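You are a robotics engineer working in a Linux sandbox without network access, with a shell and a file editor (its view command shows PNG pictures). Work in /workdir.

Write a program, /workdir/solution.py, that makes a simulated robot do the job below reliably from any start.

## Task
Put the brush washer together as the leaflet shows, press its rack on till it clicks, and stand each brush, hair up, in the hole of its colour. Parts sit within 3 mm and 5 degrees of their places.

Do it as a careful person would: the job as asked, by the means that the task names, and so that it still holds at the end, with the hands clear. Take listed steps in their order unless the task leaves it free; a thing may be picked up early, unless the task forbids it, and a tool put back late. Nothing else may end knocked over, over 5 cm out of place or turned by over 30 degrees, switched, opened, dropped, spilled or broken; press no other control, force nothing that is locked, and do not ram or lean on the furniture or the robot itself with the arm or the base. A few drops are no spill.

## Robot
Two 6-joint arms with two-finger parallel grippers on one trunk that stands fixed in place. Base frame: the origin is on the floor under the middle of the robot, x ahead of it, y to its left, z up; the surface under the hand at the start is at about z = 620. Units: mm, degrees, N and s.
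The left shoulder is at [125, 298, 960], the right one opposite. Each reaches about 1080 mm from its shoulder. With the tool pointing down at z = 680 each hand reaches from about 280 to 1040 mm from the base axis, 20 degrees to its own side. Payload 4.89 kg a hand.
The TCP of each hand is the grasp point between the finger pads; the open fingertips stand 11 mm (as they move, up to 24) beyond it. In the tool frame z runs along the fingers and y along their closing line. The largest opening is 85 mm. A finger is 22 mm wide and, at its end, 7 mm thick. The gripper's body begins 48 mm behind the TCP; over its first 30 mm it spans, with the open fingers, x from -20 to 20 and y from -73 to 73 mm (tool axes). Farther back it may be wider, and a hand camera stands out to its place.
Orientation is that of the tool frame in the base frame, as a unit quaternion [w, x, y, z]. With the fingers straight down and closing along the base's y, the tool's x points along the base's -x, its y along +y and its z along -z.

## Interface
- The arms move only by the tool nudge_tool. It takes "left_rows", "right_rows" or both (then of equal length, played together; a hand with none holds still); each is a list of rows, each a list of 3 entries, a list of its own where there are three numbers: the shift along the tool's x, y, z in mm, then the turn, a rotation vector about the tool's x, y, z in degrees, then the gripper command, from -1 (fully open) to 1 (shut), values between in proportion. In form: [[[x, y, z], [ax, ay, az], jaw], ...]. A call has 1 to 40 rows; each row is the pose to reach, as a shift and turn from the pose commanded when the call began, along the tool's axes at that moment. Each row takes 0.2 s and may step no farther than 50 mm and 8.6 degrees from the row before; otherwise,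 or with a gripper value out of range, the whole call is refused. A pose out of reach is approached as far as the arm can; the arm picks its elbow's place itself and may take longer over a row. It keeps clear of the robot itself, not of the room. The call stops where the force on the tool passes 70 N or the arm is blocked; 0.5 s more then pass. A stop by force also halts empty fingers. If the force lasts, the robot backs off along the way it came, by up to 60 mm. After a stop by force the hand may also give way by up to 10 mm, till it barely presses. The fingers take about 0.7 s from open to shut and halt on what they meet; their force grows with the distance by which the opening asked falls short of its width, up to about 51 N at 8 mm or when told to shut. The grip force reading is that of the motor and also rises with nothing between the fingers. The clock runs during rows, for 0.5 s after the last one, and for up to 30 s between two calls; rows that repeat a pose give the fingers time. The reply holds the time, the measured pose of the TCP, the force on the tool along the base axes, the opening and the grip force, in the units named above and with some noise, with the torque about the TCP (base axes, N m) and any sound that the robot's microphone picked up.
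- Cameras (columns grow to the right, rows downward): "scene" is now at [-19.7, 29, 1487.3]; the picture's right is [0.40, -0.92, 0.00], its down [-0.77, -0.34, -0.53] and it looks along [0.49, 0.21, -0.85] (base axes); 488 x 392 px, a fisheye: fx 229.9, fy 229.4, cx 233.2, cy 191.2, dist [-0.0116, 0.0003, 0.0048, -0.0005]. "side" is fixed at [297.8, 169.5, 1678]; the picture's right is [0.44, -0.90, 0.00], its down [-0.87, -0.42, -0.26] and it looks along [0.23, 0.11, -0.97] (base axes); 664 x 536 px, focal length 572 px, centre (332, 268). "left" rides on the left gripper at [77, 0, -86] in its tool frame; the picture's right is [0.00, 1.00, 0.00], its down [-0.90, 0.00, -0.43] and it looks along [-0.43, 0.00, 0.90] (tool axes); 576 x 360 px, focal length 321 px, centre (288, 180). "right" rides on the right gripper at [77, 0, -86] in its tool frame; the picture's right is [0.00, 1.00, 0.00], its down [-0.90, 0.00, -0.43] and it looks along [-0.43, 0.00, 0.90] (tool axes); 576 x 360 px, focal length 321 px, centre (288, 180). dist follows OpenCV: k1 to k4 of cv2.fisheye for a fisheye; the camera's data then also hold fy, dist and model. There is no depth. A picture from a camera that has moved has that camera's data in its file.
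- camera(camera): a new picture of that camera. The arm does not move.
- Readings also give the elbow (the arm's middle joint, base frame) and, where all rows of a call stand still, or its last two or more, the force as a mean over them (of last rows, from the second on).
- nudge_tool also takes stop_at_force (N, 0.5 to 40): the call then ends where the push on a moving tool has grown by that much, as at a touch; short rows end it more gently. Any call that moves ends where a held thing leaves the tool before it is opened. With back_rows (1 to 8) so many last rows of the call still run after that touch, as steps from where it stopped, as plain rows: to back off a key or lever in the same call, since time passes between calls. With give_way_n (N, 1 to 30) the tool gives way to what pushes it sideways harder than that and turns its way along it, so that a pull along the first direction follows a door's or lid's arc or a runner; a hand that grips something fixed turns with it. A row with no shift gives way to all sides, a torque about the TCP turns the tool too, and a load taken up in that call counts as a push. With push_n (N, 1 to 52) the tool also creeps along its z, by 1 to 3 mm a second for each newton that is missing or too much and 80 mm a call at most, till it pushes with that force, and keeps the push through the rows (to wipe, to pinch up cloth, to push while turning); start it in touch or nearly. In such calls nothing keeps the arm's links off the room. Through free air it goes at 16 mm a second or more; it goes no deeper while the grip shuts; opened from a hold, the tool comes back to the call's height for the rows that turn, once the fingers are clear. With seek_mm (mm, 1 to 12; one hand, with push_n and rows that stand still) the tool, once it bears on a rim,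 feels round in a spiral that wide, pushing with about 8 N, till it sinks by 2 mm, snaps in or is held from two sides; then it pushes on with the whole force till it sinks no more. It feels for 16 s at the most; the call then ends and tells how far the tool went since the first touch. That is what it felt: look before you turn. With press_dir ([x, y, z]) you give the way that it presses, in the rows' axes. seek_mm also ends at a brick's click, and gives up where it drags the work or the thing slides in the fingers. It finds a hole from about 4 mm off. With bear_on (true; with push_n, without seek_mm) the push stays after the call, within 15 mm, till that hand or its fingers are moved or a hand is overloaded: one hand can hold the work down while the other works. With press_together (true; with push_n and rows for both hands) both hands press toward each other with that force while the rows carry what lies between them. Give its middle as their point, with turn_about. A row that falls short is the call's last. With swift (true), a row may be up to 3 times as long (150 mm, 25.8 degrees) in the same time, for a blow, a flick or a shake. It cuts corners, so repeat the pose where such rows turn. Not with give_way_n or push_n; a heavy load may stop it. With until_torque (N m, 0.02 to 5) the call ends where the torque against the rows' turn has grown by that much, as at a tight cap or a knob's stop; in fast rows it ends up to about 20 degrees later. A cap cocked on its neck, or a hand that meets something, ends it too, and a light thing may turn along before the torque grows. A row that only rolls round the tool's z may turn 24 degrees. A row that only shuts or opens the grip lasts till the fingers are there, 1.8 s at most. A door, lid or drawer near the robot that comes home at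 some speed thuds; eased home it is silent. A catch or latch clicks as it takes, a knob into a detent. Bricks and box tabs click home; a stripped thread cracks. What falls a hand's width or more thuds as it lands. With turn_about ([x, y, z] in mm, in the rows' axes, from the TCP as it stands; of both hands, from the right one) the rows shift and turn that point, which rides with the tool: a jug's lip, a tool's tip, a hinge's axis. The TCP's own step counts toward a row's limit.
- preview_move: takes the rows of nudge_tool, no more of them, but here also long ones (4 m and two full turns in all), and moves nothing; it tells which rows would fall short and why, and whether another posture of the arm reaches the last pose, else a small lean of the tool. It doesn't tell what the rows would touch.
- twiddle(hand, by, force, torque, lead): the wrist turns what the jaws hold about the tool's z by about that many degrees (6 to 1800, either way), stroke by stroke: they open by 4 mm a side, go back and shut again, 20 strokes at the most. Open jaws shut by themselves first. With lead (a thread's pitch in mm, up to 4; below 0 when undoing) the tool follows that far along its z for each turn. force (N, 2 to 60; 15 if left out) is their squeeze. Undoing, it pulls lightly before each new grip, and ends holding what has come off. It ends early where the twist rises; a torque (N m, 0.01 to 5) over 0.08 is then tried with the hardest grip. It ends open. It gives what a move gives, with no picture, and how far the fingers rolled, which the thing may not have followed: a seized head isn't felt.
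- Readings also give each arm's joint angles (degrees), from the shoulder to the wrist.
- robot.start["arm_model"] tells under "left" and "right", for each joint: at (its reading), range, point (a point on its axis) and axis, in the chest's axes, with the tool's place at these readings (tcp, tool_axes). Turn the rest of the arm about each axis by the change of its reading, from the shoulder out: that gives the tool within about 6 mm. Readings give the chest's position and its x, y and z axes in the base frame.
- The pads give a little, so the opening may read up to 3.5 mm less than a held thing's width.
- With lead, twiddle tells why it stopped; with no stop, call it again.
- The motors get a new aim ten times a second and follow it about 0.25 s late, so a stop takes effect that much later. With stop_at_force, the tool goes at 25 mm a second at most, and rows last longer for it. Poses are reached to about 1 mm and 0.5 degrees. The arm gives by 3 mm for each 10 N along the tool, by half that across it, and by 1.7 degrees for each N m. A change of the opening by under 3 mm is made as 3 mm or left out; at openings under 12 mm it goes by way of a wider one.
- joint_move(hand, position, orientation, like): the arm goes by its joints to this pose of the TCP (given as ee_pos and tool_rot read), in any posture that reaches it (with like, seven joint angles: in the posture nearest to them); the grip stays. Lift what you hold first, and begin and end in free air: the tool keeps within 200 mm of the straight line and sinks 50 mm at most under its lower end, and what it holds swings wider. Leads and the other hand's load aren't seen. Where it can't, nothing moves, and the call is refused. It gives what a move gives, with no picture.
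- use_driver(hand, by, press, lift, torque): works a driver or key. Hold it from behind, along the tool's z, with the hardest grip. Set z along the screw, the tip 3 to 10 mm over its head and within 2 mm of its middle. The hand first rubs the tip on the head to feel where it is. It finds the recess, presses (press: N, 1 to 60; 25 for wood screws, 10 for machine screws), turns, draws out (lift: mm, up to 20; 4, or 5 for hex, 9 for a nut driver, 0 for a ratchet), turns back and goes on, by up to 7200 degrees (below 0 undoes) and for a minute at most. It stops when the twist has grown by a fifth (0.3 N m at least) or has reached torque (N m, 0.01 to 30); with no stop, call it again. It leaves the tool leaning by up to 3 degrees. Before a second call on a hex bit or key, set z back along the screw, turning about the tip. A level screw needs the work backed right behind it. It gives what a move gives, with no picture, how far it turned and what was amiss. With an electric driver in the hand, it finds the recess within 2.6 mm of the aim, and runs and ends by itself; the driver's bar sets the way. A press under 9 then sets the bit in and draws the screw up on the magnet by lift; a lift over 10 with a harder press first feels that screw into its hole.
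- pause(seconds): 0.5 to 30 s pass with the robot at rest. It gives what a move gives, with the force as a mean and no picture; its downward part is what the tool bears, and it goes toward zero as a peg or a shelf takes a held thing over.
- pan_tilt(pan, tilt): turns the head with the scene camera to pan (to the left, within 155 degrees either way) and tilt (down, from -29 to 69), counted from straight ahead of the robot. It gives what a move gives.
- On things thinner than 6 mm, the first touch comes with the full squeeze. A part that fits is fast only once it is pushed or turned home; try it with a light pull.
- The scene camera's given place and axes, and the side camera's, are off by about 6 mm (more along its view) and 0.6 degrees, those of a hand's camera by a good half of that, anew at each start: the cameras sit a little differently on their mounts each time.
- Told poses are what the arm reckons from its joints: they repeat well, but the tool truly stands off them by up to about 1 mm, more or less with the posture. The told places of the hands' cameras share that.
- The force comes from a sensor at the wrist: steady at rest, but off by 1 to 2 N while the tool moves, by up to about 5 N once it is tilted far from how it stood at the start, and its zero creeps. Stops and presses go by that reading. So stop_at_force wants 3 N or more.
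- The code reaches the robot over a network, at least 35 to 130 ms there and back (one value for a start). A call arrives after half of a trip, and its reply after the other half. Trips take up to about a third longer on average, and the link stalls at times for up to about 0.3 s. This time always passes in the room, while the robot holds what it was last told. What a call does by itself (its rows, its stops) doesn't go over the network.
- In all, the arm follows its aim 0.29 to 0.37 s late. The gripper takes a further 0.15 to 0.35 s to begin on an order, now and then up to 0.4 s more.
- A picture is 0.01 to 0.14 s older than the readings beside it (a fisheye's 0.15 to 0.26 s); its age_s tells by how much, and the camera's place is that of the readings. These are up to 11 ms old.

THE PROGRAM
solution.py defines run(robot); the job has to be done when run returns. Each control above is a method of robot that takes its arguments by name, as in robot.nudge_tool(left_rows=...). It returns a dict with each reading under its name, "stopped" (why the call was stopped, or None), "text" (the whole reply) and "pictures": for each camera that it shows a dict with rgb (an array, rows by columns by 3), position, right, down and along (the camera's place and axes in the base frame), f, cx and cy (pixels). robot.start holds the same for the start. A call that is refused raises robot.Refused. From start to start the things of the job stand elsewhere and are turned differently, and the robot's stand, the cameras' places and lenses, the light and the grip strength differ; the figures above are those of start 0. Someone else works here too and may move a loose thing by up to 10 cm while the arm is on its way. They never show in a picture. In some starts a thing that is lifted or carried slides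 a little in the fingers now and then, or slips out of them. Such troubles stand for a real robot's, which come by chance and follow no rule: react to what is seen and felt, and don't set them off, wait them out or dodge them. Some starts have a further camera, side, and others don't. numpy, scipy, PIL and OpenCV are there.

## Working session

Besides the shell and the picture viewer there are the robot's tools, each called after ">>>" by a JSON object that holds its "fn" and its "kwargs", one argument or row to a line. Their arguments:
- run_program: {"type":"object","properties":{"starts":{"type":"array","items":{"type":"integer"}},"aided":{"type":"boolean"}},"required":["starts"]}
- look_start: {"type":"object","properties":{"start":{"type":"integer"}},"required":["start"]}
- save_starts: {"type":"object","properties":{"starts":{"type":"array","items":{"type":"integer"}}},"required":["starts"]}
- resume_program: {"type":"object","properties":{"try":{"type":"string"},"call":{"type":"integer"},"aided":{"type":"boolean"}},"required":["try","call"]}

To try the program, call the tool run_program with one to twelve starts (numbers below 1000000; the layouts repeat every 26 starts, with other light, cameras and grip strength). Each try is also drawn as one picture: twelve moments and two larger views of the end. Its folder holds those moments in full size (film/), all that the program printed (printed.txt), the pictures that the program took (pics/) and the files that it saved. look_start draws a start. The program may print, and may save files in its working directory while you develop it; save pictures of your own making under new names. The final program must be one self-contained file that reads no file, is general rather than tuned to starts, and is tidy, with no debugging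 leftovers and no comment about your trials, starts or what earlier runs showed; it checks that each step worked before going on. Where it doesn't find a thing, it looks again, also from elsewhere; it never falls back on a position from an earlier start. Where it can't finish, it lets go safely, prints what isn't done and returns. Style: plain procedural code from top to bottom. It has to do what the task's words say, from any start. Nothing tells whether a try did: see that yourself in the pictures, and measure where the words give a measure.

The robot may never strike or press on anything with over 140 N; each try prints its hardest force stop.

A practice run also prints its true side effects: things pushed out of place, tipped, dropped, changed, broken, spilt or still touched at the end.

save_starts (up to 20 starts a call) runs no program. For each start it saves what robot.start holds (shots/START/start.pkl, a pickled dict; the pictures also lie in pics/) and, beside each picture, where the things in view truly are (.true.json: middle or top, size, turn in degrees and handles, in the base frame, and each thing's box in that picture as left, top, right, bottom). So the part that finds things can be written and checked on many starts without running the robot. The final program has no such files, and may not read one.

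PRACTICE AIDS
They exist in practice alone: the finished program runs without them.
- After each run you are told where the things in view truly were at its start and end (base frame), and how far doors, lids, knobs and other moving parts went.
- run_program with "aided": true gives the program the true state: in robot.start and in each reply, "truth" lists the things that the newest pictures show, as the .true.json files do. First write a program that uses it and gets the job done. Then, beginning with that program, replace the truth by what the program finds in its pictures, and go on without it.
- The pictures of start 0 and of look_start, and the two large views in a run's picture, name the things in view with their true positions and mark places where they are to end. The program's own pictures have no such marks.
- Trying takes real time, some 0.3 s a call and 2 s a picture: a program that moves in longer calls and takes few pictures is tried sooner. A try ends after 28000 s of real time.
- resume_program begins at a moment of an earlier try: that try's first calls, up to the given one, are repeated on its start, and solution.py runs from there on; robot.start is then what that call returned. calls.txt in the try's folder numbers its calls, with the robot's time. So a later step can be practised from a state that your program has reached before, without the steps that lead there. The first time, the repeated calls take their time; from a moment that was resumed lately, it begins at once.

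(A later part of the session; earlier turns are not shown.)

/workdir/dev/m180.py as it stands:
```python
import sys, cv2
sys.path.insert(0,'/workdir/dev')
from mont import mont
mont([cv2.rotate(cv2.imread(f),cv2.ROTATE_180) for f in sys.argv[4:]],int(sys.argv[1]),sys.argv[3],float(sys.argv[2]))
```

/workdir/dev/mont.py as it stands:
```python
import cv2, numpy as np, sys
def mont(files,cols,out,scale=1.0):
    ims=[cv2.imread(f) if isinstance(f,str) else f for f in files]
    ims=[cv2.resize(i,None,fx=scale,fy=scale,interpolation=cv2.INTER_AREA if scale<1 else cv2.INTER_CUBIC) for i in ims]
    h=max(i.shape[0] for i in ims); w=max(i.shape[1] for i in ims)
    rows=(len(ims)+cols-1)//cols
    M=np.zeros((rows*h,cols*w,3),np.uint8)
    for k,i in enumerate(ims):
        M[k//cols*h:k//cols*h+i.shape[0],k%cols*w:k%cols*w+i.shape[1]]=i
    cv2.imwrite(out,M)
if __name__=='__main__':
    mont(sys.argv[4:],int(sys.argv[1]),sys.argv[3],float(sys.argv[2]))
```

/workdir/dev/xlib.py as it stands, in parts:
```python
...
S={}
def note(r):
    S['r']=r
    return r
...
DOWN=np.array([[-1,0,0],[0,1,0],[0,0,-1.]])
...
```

View /workdir/pics/m1.png

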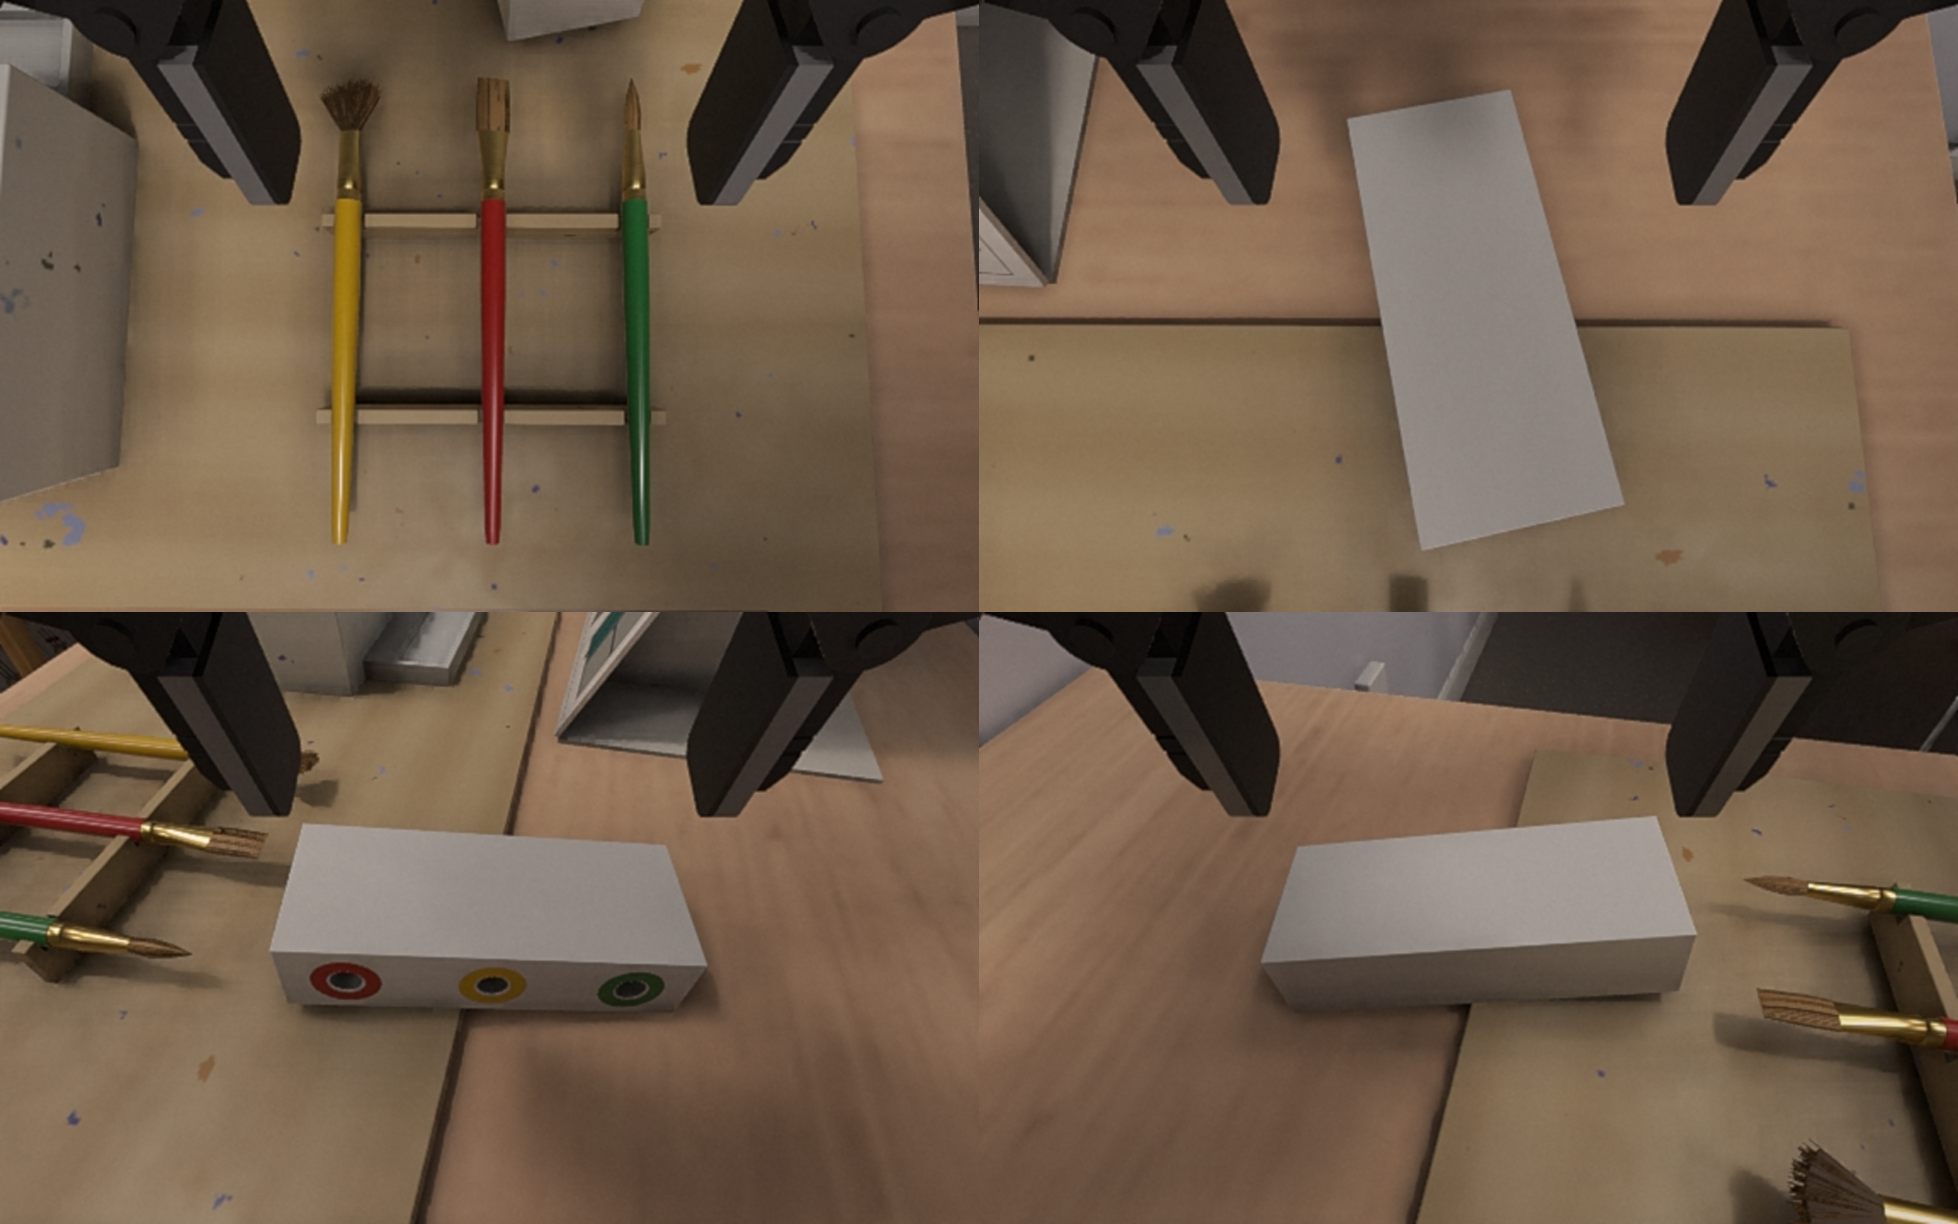

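View /workdir/pics/m2.png

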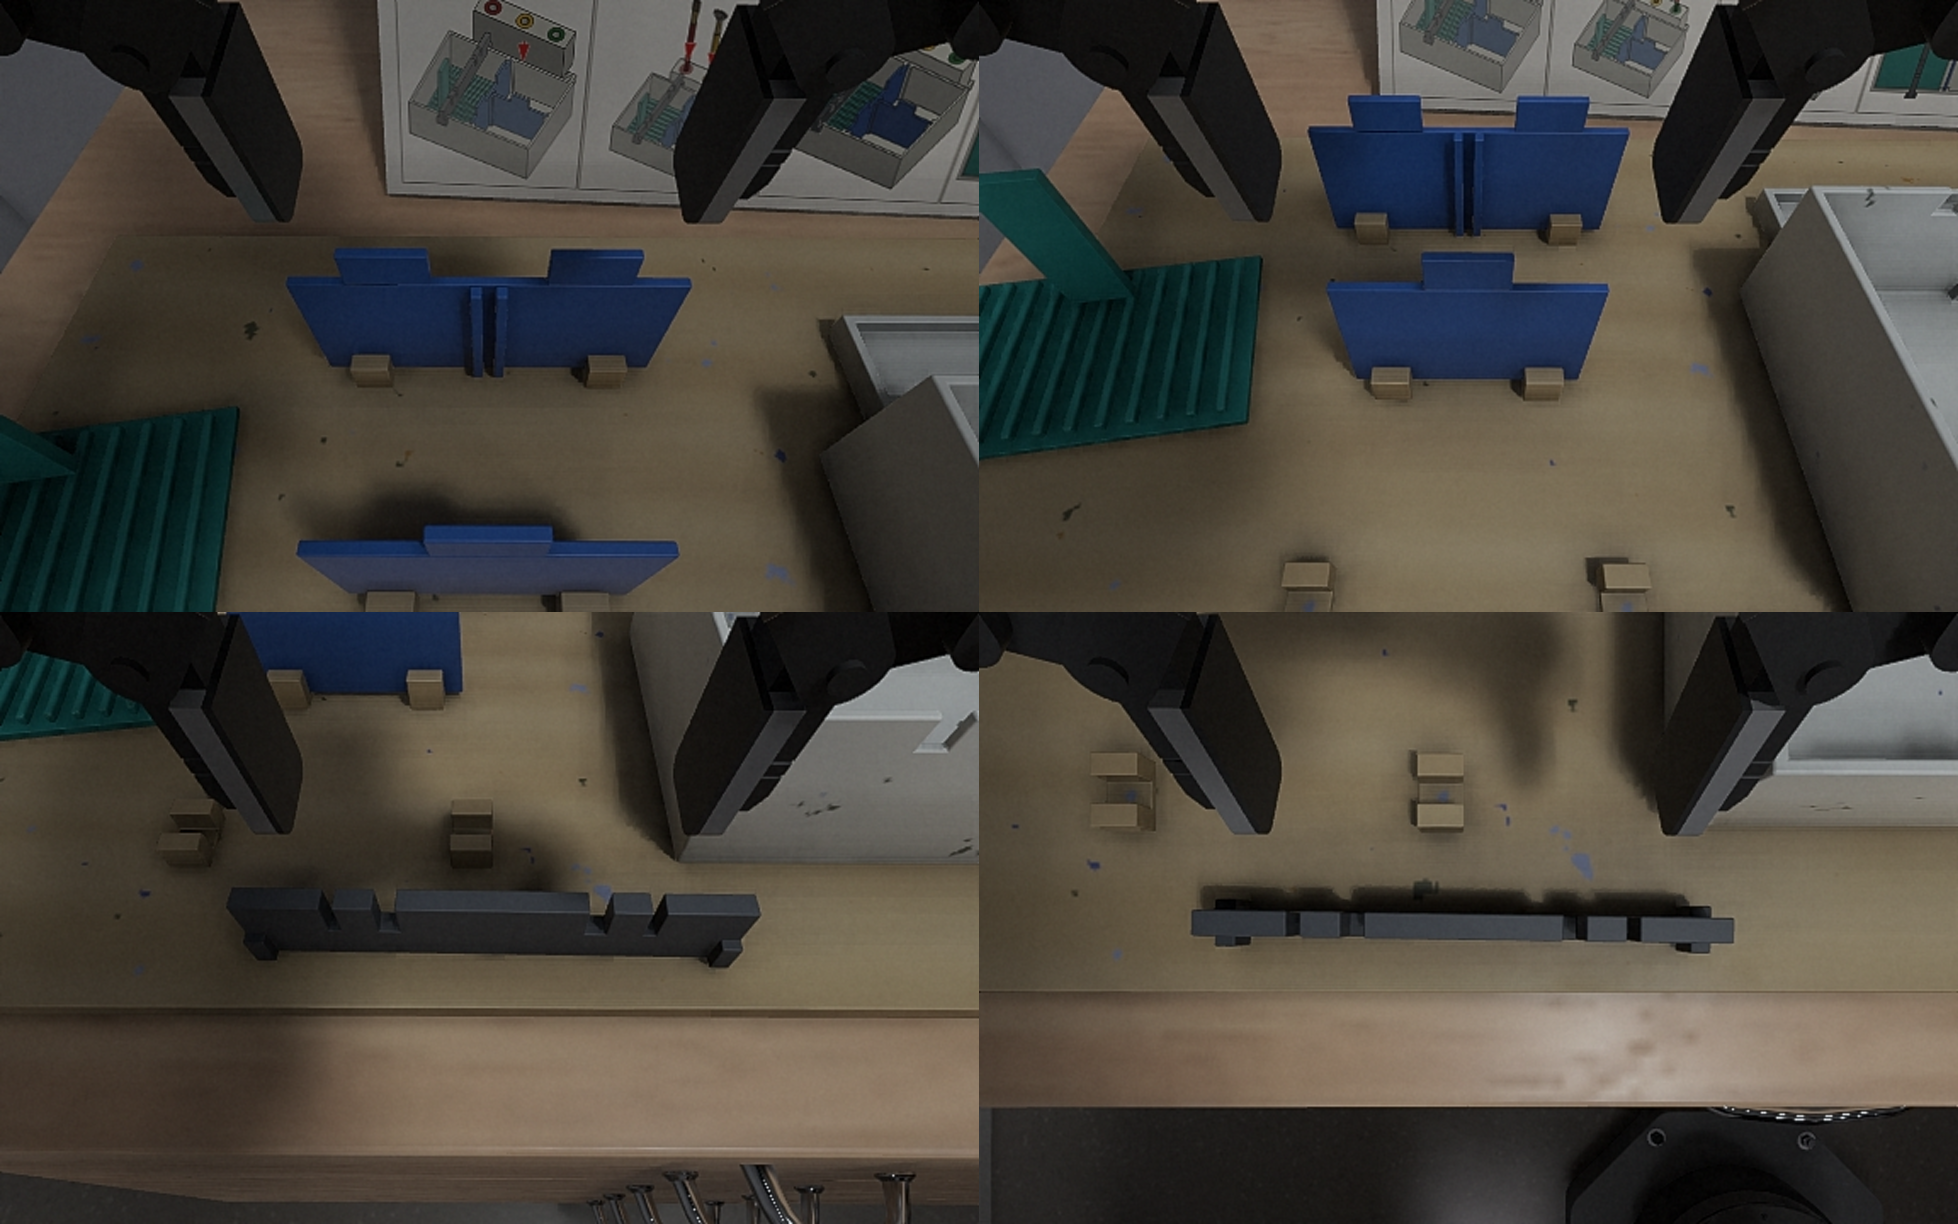

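View /workdir/pics/m3.png

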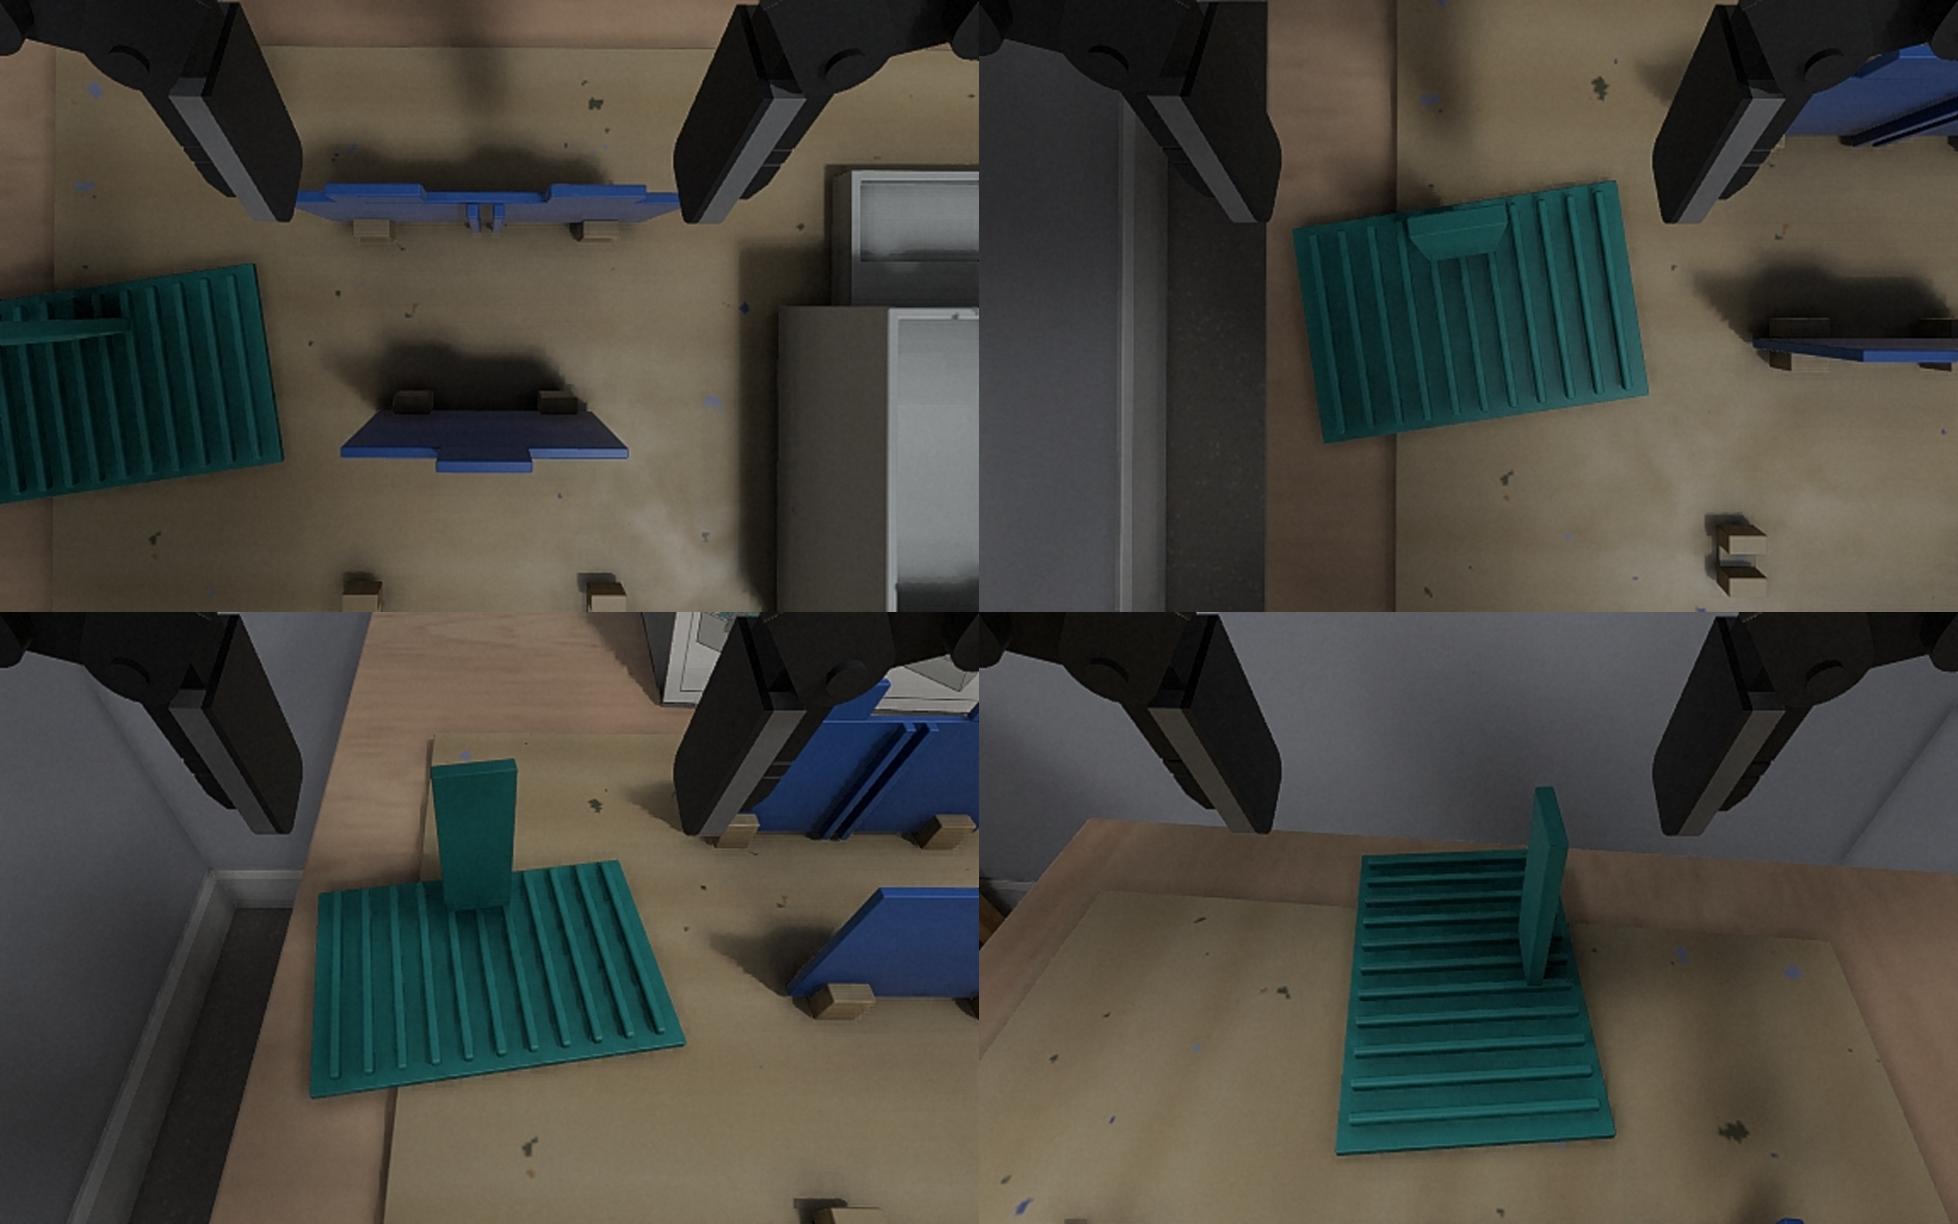

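```bash
cd /workdir; python3 - <<'E'
import pickle, numpy as np
for s in range(26):
    d=pickle.load(open(f'shots/{s}/start.pkl','rb'))
    print(s,' | '.join(f"{c} {p['rgb'].shape[:2]} f{p['f']} {p['cx']},{p['cy']} {p.get('model','')} {p.get('dist','') if c!='scene' else ''}" for c,p in d['pictures'].items() if c!='side'), d['pictures']['scene']['position'])
E
python3 dev/m180.py 5 0.69 pics/m1.png shots/{1,2,3,5,6,7,8,9,11,12,14,15,16,17,19,21,22,23,24,25}/pics/000_left.png
cat dev/xlib.py > solution.py; cat >> solution.py <<'E'
def run(robot):
    S['robot']=robot; note(robot.start)
    def jm(h,p,R,like):
        x,y,z,w=Rot.from_matrix(R).as_quat()
        try:
            r=note(robot.joint_move(hand=h,position=list(map(float,p)),orientation=[w,x,y,z],like=like))
            print('jm',r['clock'],r['stopped'],r[h+'_ee_pos'],r[h+'_joint angles'], [l for l in r['text'].split('\n') if not l.startswith(('left_','right_','chest','head'))])
            return True
        except robot.Refused as e:
            print('refused',p,e); return False
    pv=robot.preview_move(left_rows=[[[200,0,0],[0,0,0],-1],[[400,0,0],[0,0,0],-1],[[550,0,100],[0,0,0],-1]])
    print(pv)
    for p in ([600,300,950],[500,400,1100],[450,400,1300]):
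        if jm('left',p,DOWN,[0,10,0,100,110,90,0]): break
    pv=robot.preview_move(left_rows=[[[200,0,0],[0,0,0],-1],[[300,100,250],[0,0,0],-1],[[450,100,250],[0,0,0],-1]])
    print(pv)
E
```

```text
0 scene (392, 488) f229.9 233.2,191.2 fisheye  | right (360, 576) f321.3 288.0,180.0   | left (360, 576) f321.3 288.0,180.0   [ -19.7   29.  1487.3]
1 scene (392, 488) f229.9 233.2,191.2 fisheye  | right (360, 576) f321.3 288.0,180.0   | left (360, 576) f321.3 288.0,180.0   [  -4.7  -28.5 1506.2]
2 scene (392, 488) f229.9 233.2,191.2 fisheye  | right (360, 576) f321.3 288.0,180.0   | left (360, 576) f321.3 288.0,180.0   [ -30.5  -17.  1474.7]
3 scene (392, 488) f229.9 233.2,191.2 fisheye  | right (360, 576) f321.3 288.0,180.0   | left (360, 576) f321.3 288.0,180.0   [  -9.5   -2.6 1492.1]
4 scene (392, 488) f229.9 233.2,191.2 fisheye  | right (360, 576) f321.3 288.0,180.0   | left (360, 576) f321.3 288.0,180.0   [ -10.2   -5.2 1491.5]
5 scene (392, 488) f229.9 233.2,191.2 fisheye  | right (360, 576) f321.3 288.0,180.0   | left (360, 576) f321.3 288.0,180.0   [  -9.2  -16.1 1494.4]
6 scene (392, 488) f229.9 233.2,191.2 fisheye  | right (360, 576) f321.3 288.0,180.0   | left (360, 576) f321.3 288.0,180.0   [ -24.2   34.4 1485.7]
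7 scene (392, 488) f229.9 233.2,191.2 fisheye  | right (360, 576) f321.3 288.0,180.0   | left (360, 576) f321.3 288.0,180.0   [  -4.3   16.5 1501.6]
8 scene (392, 488) f229.9 233.2,191.2 fisheye  | right (360, 576) f321.3 288.0,180.0   | left (360, 576) f321.3 288.0,180.0   [  -7.2    9.6 1495.7]
9 scene (392, 488) f229.9 233.2,191.2 fisheye  | right (360, 576) f321.3 288.0,180.0   | left (360, 576) f321.3 288.0,180.0   [   5.7  -24.4 1526.6]
10 scene (392, 488) f229.9 233.2,191.2 fisheye  | right (360, 576) f321.3 288.0,180.0   | left (360, 576) f321.3 288.0,180.0   [  -8.4   21.4 1497.3]
11 scene (392, 488) f229.9 233.2,191.2 fisheye  | right (360, 576) f321.3 288.0,180.0   | left (360, 576) f321.3 288.0,180.0   [  -7.6    4.1 1494.6]
12 scene (392, 488) f229.9 233.2,191.2 fisheye  | right (360, 576) f321.3 288.0,180.0   | left (360, 576) f321.3 288.0,180.0   [  -6.2  -19.9 1499.8]
13 scene (392, 488) f229.9 233.2,191.2 fisheye  | right (360, 576) f321.3 288.0,180.0   | left (360, 576) f321.3 288.0,180.0   [  -5.5   14.2 1499.1]
14 scene (392, 488) f229.9 233.2,191.2 fisheye  | right (360, 576) f321.3 288.0,180.0   | left (360, 576) f321.3 288.0,180.0   [ -11.    20.1 1493.4]
15 scene (392, 488) f229.9 233.2,191.2 fisheye  | right (360, 576) f321.3 288.0,180.0   | left (360, 576) f321.3 288.0,180.0   [ -17.    17.1 1486. ]
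16 scene (392, 488) f229.9 233.2,191.2 fisheye  | right (360, 576) f321.3 288.0,180.0   | left (360, 576) f321.3 288.0,180.0   [ -32.7   22.1 1474.7]
17 scene (392, 488) f229.9 233.2,191.2 fisheye  | right (360, 576) f321.3 288.0,180.0   | left (360, 576) f321.3 288.0,180.0   [ -32.2   72.9 1508.8]
18 scene (392, 488) f229.9 233.2,191.2 fisheye  | right (360, 576) f321.3 288.0,180.0   | left (360, 576) f321.3 288.0,180.0   [ -22.    58.1 1506.5]
19 scene (392, 488) f229.9 233.2,191.2 fisheye  | right (360, 576) f321.3 288.0,180.0   | left (360, 576) f321.3 288.0,180.0   [ -39.1   77.1 1514. ]
20 scene (392, 488) f229.9 233.2,191.2 fisheye  | right (360, 576) f321.3 288.0,180.0   | left (360, 576) f321.3 288.0,180.0   [ -11.    11.3 1491.2]
21 scene (392, 488) f229.9 233.2,191.2 fisheye  | right (360, 576) f321.3 288.0,180.0   | left (360, 576) f321.3 288.0,180.0   [ -12.8   10.1 1489.1]
22 scene (392, 488) f229.9 233.2,191.2 fisheye  | right (360, 576) f321.3 288.0,180.0   | left (360, 576) f321.3 288.0,180.0   [ -16.2   27.9 1490.5]
23 scene (392, 488) f229.9 233.2,191.2 fisheye  | right (360, 576) f321.3 288.0,180.0   | left (360, 576) f321.3 288.0,180.0   [  -8.8   43.5 1510.7]
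24 scene (392, 488) f229.9 233.2,191.2 fisheye  | right (360, 576) f321.3 288.0,180.0   | left (360, 576) f321.3 288.0,180.0   [-5.6000e+00 -1.1000e+00  1.4971e+03]
25 scene (392, 488) f229.9 233.2,191.2 fisheye  | right (360, 576) f321.3 288.0,180.0   | left (360, 576) f321.3 288.0,180.0   [  -7.1    8.9 1495.7]
```

>>> {"fn": "run_program", "kwargs": {
  "starts": [1]
}}

```text
start 1: the program ran to its end; ended at 3 s after 4 calls; force stops 1, the hardest at 160 N; side effects: none; picture: runs/005_start1/film.png
truly, at the start (base frame, mm): long divider middle [718.0, 240.0, 672.0], turned 180.0 degrees; short divider middle [633.0, 240.0, 672.0], turned -90.0 degrees; scrub plate middle [663.0, 375.0, 670.0], turned -90.0 degrees; wiper comb middle [481.0, 226.0, 644.0], turned -27.0 degrees; flat wash brush middle [605.0, -271.0, 649.0], turned -90.0 degrees; stippling brush middle [605.0, -209.0, 649.0], turned -90.0 degrees; pointed brush middle [605.0, -331.0, 649.0], turned -90.0 degrees; brush rack middle [825.0, -344.0, 644.0], turned 46.0 degrees; brush washer leaflet middle [939.0, 49.0, 753.0], turned -89.0 degrees; brush basin middle [638.0, 0.0, 664.0], turned -90.0 degrees; washer parts board middle [638.0, 0.0, 635.0], turned -90.0 degrees
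truly, at the end (base frame, mm): long divider middle [718.0, 240.0, 672.0], turned 180.0 degrees; short divider middle [633.0, 240.0, 672.0], turned -90.0 degrees; scrub plate middle [663.0, 375.0, 670.0], turned -90.0 degrees; wiper comb middle [481.0, 226.0, 644.0], turned -27.0 degrees; flat wash brush middle [605.0, -271.0, 649.0], turned -90.0 degrees; stippling brush middle [605.0, -209.0, 649.0], turned -90.0 degrees; pointed brush middle [605.0, -331.0, 649.0], turned -90.0 degrees; brush rack middle [825.0, -344.0, 644.0], turned 46.0 degrees; brush basin middle [638.0, 0.0, 664.0], turned -90.0 degrees; washer parts board middle [638.0, 0.0, 635.0], turned -90.0 degrees
{'stopped': None, 'text': 'left hand would fall short: row 1, 2, 3 (row 1: joint 2 at its end (1 is at the shoulder); short by 148.0 mm and 0.0 degrees; no clear posture reaches the last pose from here; it does with the tool turned by [11.0, 11.0, 0.0] degrees about the base axes)', 'left hand would fall short': 'row 1, 2, 3 (row 1: joint 2 at its end (1 is at the shoulder); short by 148.0 mm and 0.0 degrees; no clear posture reaches the last pose from here; it does with the tool turned by [11.0, 11.0, 0.0] degrees about the base axes)', 'pictures': {}}
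refused [600, 300, 950] it found no way there; nothing moved
jm 2.9 stopped (left hand): the force on the tool passed its limit at 160 N (the readings are from after the stop); the commanded pose is now the measured one [421.6, 259.4, 1200.1] [-118.4, -75.4, 0.0, 95.0, -13.3, 63.6, -124.9] ['clock: 2.9', 'the left wrist leant on something, up to 80 N', 'stops so far: 1, the hardest at 160 N', 'stopped (left hand): the force on the tool passed its limit at 160 N (the readings are from after the stop); the commanded pose is now the measured one']
{'stopped': None, 'text': "left hand would fall short: row 1, 2, 3 (row 1: the arm would meet the robot's body; short by 79.0 mm and 0.0 degrees; no clear posture reaches the last pose from here)", 'left hand would fall short': "row 1, 2, 3 (row 1: the arm would meet the robot's body; short by 79.0 mm and 0.0 degrees; no clear posture reaches the last pose from here)", 'pictures': {}}
```

View /workdir/pics/m1.png

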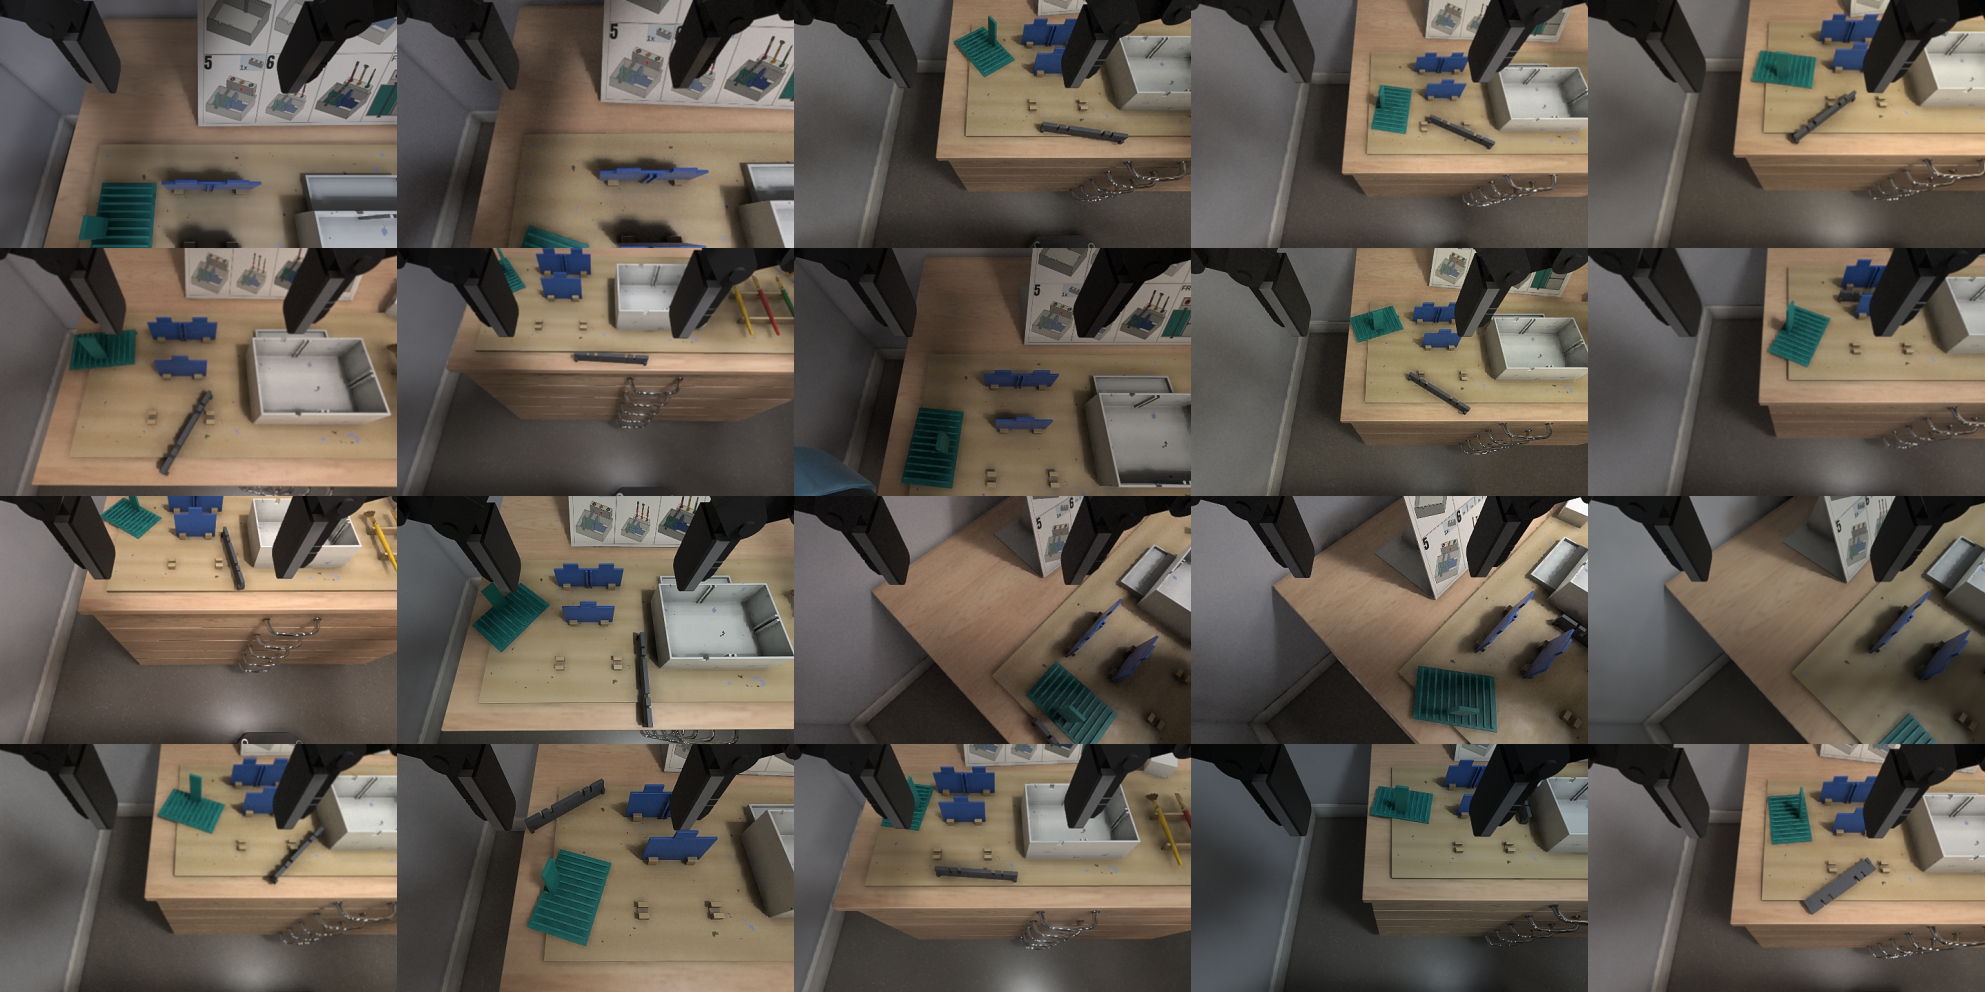

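```bash
cd /workdir
ls runs/005_start1/film
```

```text
00_0s.png
01_0s.png
02_0s.png
03_0s.png
04_0s.png
05_0s.png
06_3s.png
07_3s.png
08_3s.png
09_3s.png
10_3s.png
11_3s.png
```

View /workdir/runs/005_start1/film.png

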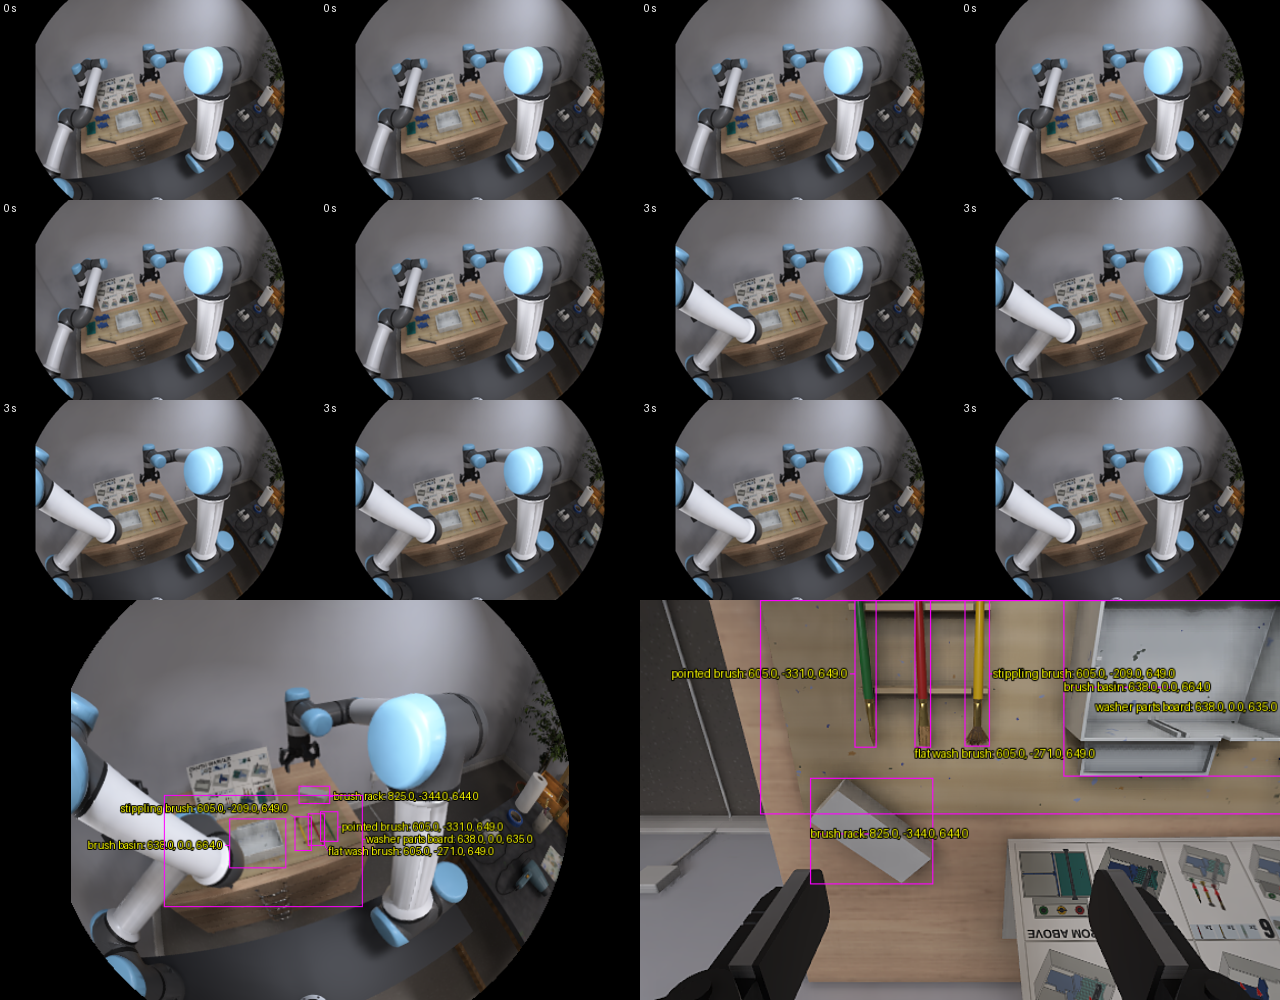

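```bash
cd /workdir; python3 - <<'E'
import pickle, numpy as np
for s in range(26):
    d=pickle.load(open(f'shots/{s}/start.pkl','rb'))
    print(s,d['pictures']['side']['position'],end='; ')
d=pickle.load(open(f'shots/1/start.pkl','rb'))
print(d['arm_model']['left'])
E
python3 dev/mont.py 4 1 pics/m1.png shots/{1,5,16,19,9,12,15,7}/pics/000_scene.png
```

```text
0 [ 297.8  169.5 1678. ]; 1 [ 408.1   -5.  1700.8]; 2 [ 383.1 -226.6 1722.1]; 3 [ 329.9  -74.7 1738.7]; 4 [ 362.8   52.7 1715.4]; 5 [ 654.7  -14.3 1800. ]; 6 [ 334.7  288.2 1691.1]; 7 [ 329.9  399.8 2002.8]; 8 [ 396.2  320.4 1741.3]; 9 [ 847.1 -333.1 1687.9]; 10 [ 763.4   75.8 1693.4]; 11 [ 279.1  -52.  1738.2]; 12 [ 317.6  -62.  1734. ]; 13 [ 244.6  130.8 1994.7]; 14 [ 395.7   31.7 1730.8]; 15 [ 592.6  364.3 1736. ]; 16 [ 808.7  224.5 1857.4]; 17 [ 422.8  -14.8 1869.2]; 18 [ 346.7  302.8 1697.8]; 19 [ 507.3  537.  1909. ]; 20 [ 491.7  152.7 1722.6]; 21 [ 374.8  -77.5 1724.5]; 22 [ 278.   279.6 1705.1]; 23 [ 456.9  233.8 1701.3]; 24 [ 747.2  226.1 1729.2]; 25 [ 310.1   46.9 1658.4]; {'at': [-155.25, -84.04, 0.0, 19.04, -65.01, 89.97, -155.31], 'range': [[-170.0, 170.0], [-95.0, 112.0], [0.0, 0.0], [2.0, 164.0], [-66.0, 273.0], [-170.0, 170.0], [-175.0, 175.0]], 'point': [[60.0, 420.0, 0.0], [117.8, 545.3, 0.0], [117.8, 545.3, 0.0], [446.8, 249.4, 44.1], [769.4, 100.6, 209.8], [822.6, 215.9, 209.8], [731.8, 257.9, 109.8]], 'axis': [[0.0, 0.0, -1.0], [-0.4187, -0.9081, 0.0], [0.0, 0.0, 0.0], [-0.4187, -0.9081, 0.0], [0.4187, 0.9081, 0.0], [-0.9081, 0.4187, -0.0002], [-0.0004, -0.0003, 1.0]], 'slides': [False, False, False, False, False, False, False], 'tcp': [731.9, 257.9, -32.3], 'tool_axes': [[-1.0, 0.0012, -0.0004], [0.0012, 1.0, 0.0003], [0.0004, 0.0003, -1.0]]}
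```

View /workdir/pics/m1.png

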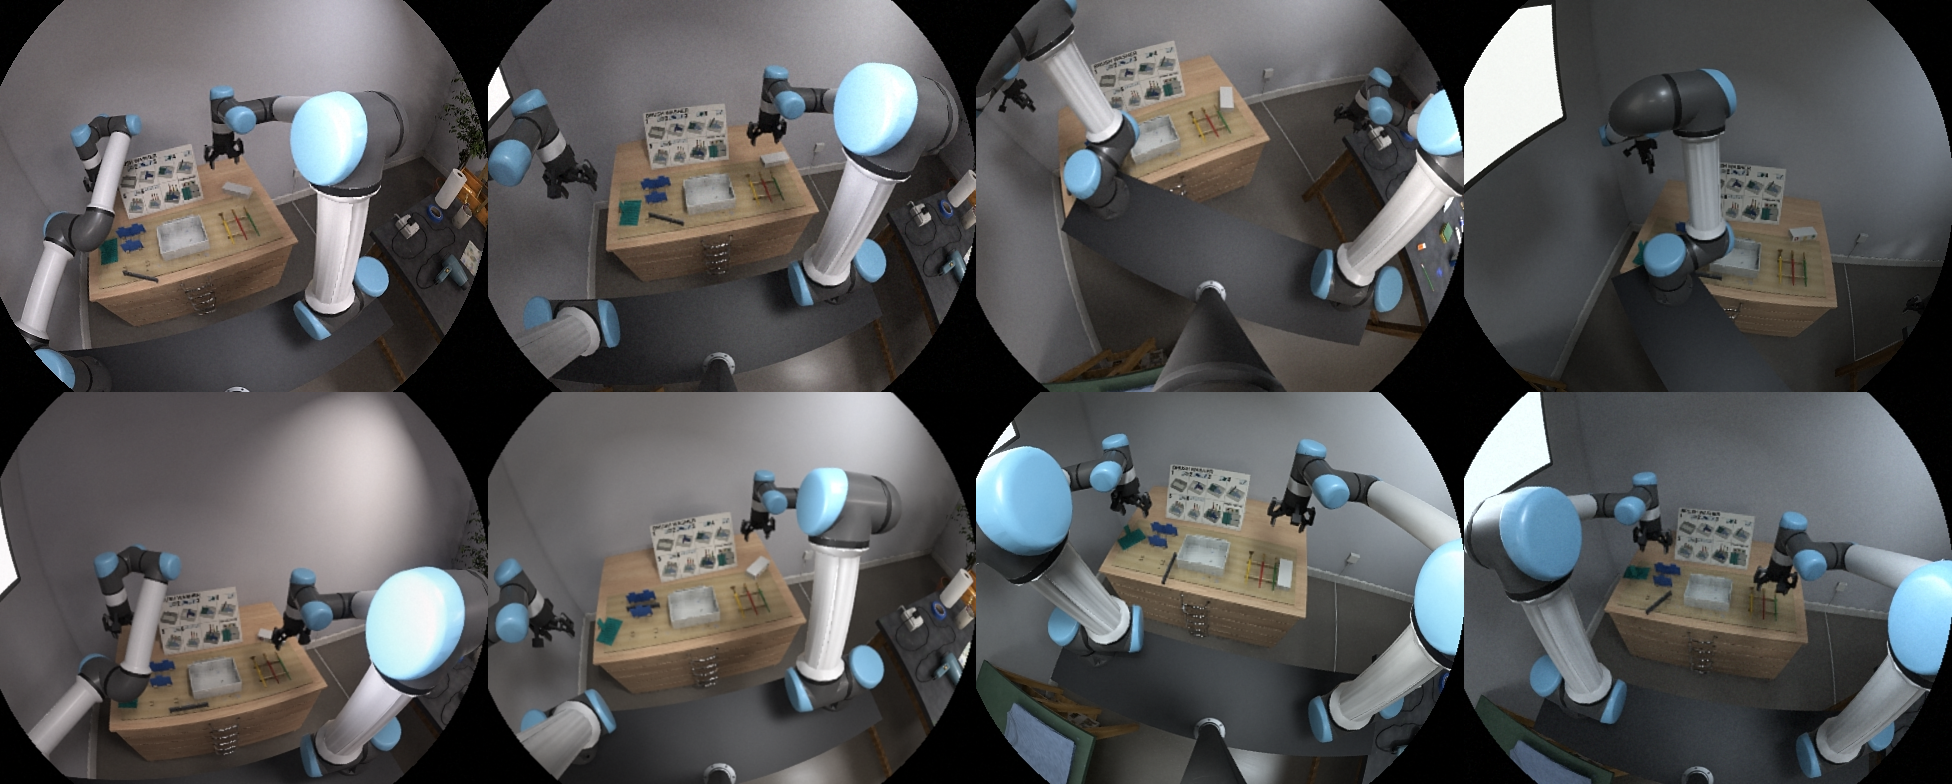

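```bash
cd /workdir; cat > dev/ortho.py <<'E'
import numpy as np, cv2, pickle
def proj(pic,P):
    d=P-pic['position']; x,y,z=d@pic['right'],d@pic['down'],d@pic['along']
    if pic.get('model')=='fisheye':
        r=np.hypot(x,y)+1e-9; th=np.arctan2(r,z); k=pic['dist']
        t=th*(1+k[0]*th**2+k[1]*th**4+k[2]*th**6+k[3]*th**8)
        return np.stack([pic['cx']+pic['f']*t*x/r,pic['cy']+pic['fy']*t*y/r],-1)
    z=np.maximum(z,1)
    return np.stack([pic['cx']+pic['f']*x/z,pic['cy']+pic['f']*y/z],-1)
def ortho(pic,z,xr,yr,res,grid,org=(0,0)):
    X,Y=np.meshgrid(np.arange(xr[1],xr[0],-res),np.arange(yr[1],yr[0],-res),indexing='ij')
    uv=proj(pic,np.stack([X+org[0],Y+org[1],X*0+z],-1)).astype(np.float32)-0.5
    im=cv2.remap(pic['rgb'][:,:,::-1].copy(),uv[...,0],uv[...,1],cv2.INTER_CUBIC)
    im=(255*(im/255.)**0.7).astype(np.uint8); ov=im.copy()
    for x in np.arange(np.ceil(xr[0]/grid)*grid,xr[1],grid):
        r=int(round((xr[1]-x)/res)); cv2.line(ov,(0,r),(9999,r),(0,255,255),1); cv2.putText(im,'%g'%x,(0,r),0,.4,(0,255,0))
    for y in np.arange(np.ceil(yr[0]/grid)*grid,yr[1],grid):
        c=int(round((yr[1]-y)/res)); cv2.line(ov,(c,0),(c,9999),(0,255,255),1); cv2.putText(im,'%g'%y,(c,10),0,.35,(0,255,0))
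    return cv2.addWeighted(im,.75,ov,.25,0)
E
python3 - <<'E'
import sys; sys.path.insert(0,'dev')
from ortho import *; from mont import mont
L=lambda s,c:pickle.load(open(f'shots/{s}/start.pkl','rb'))['pictures'][c]
mont([ortho(L(3,'side'),0,(-500,800),(-900,900),2,100,(588,-100)),ortho(L(3,'side'),620,(-500,800),(-900,900),2,100,(588,-100)),
ortho(L(16,'side'),797,(-400,500),(-900,900),2,100),ortho(L(15,'scene'),0,(-400,900),(-900,900),2,100,(638,200))],2,'pics/m1.png')
E
```

```text
(no output)
```

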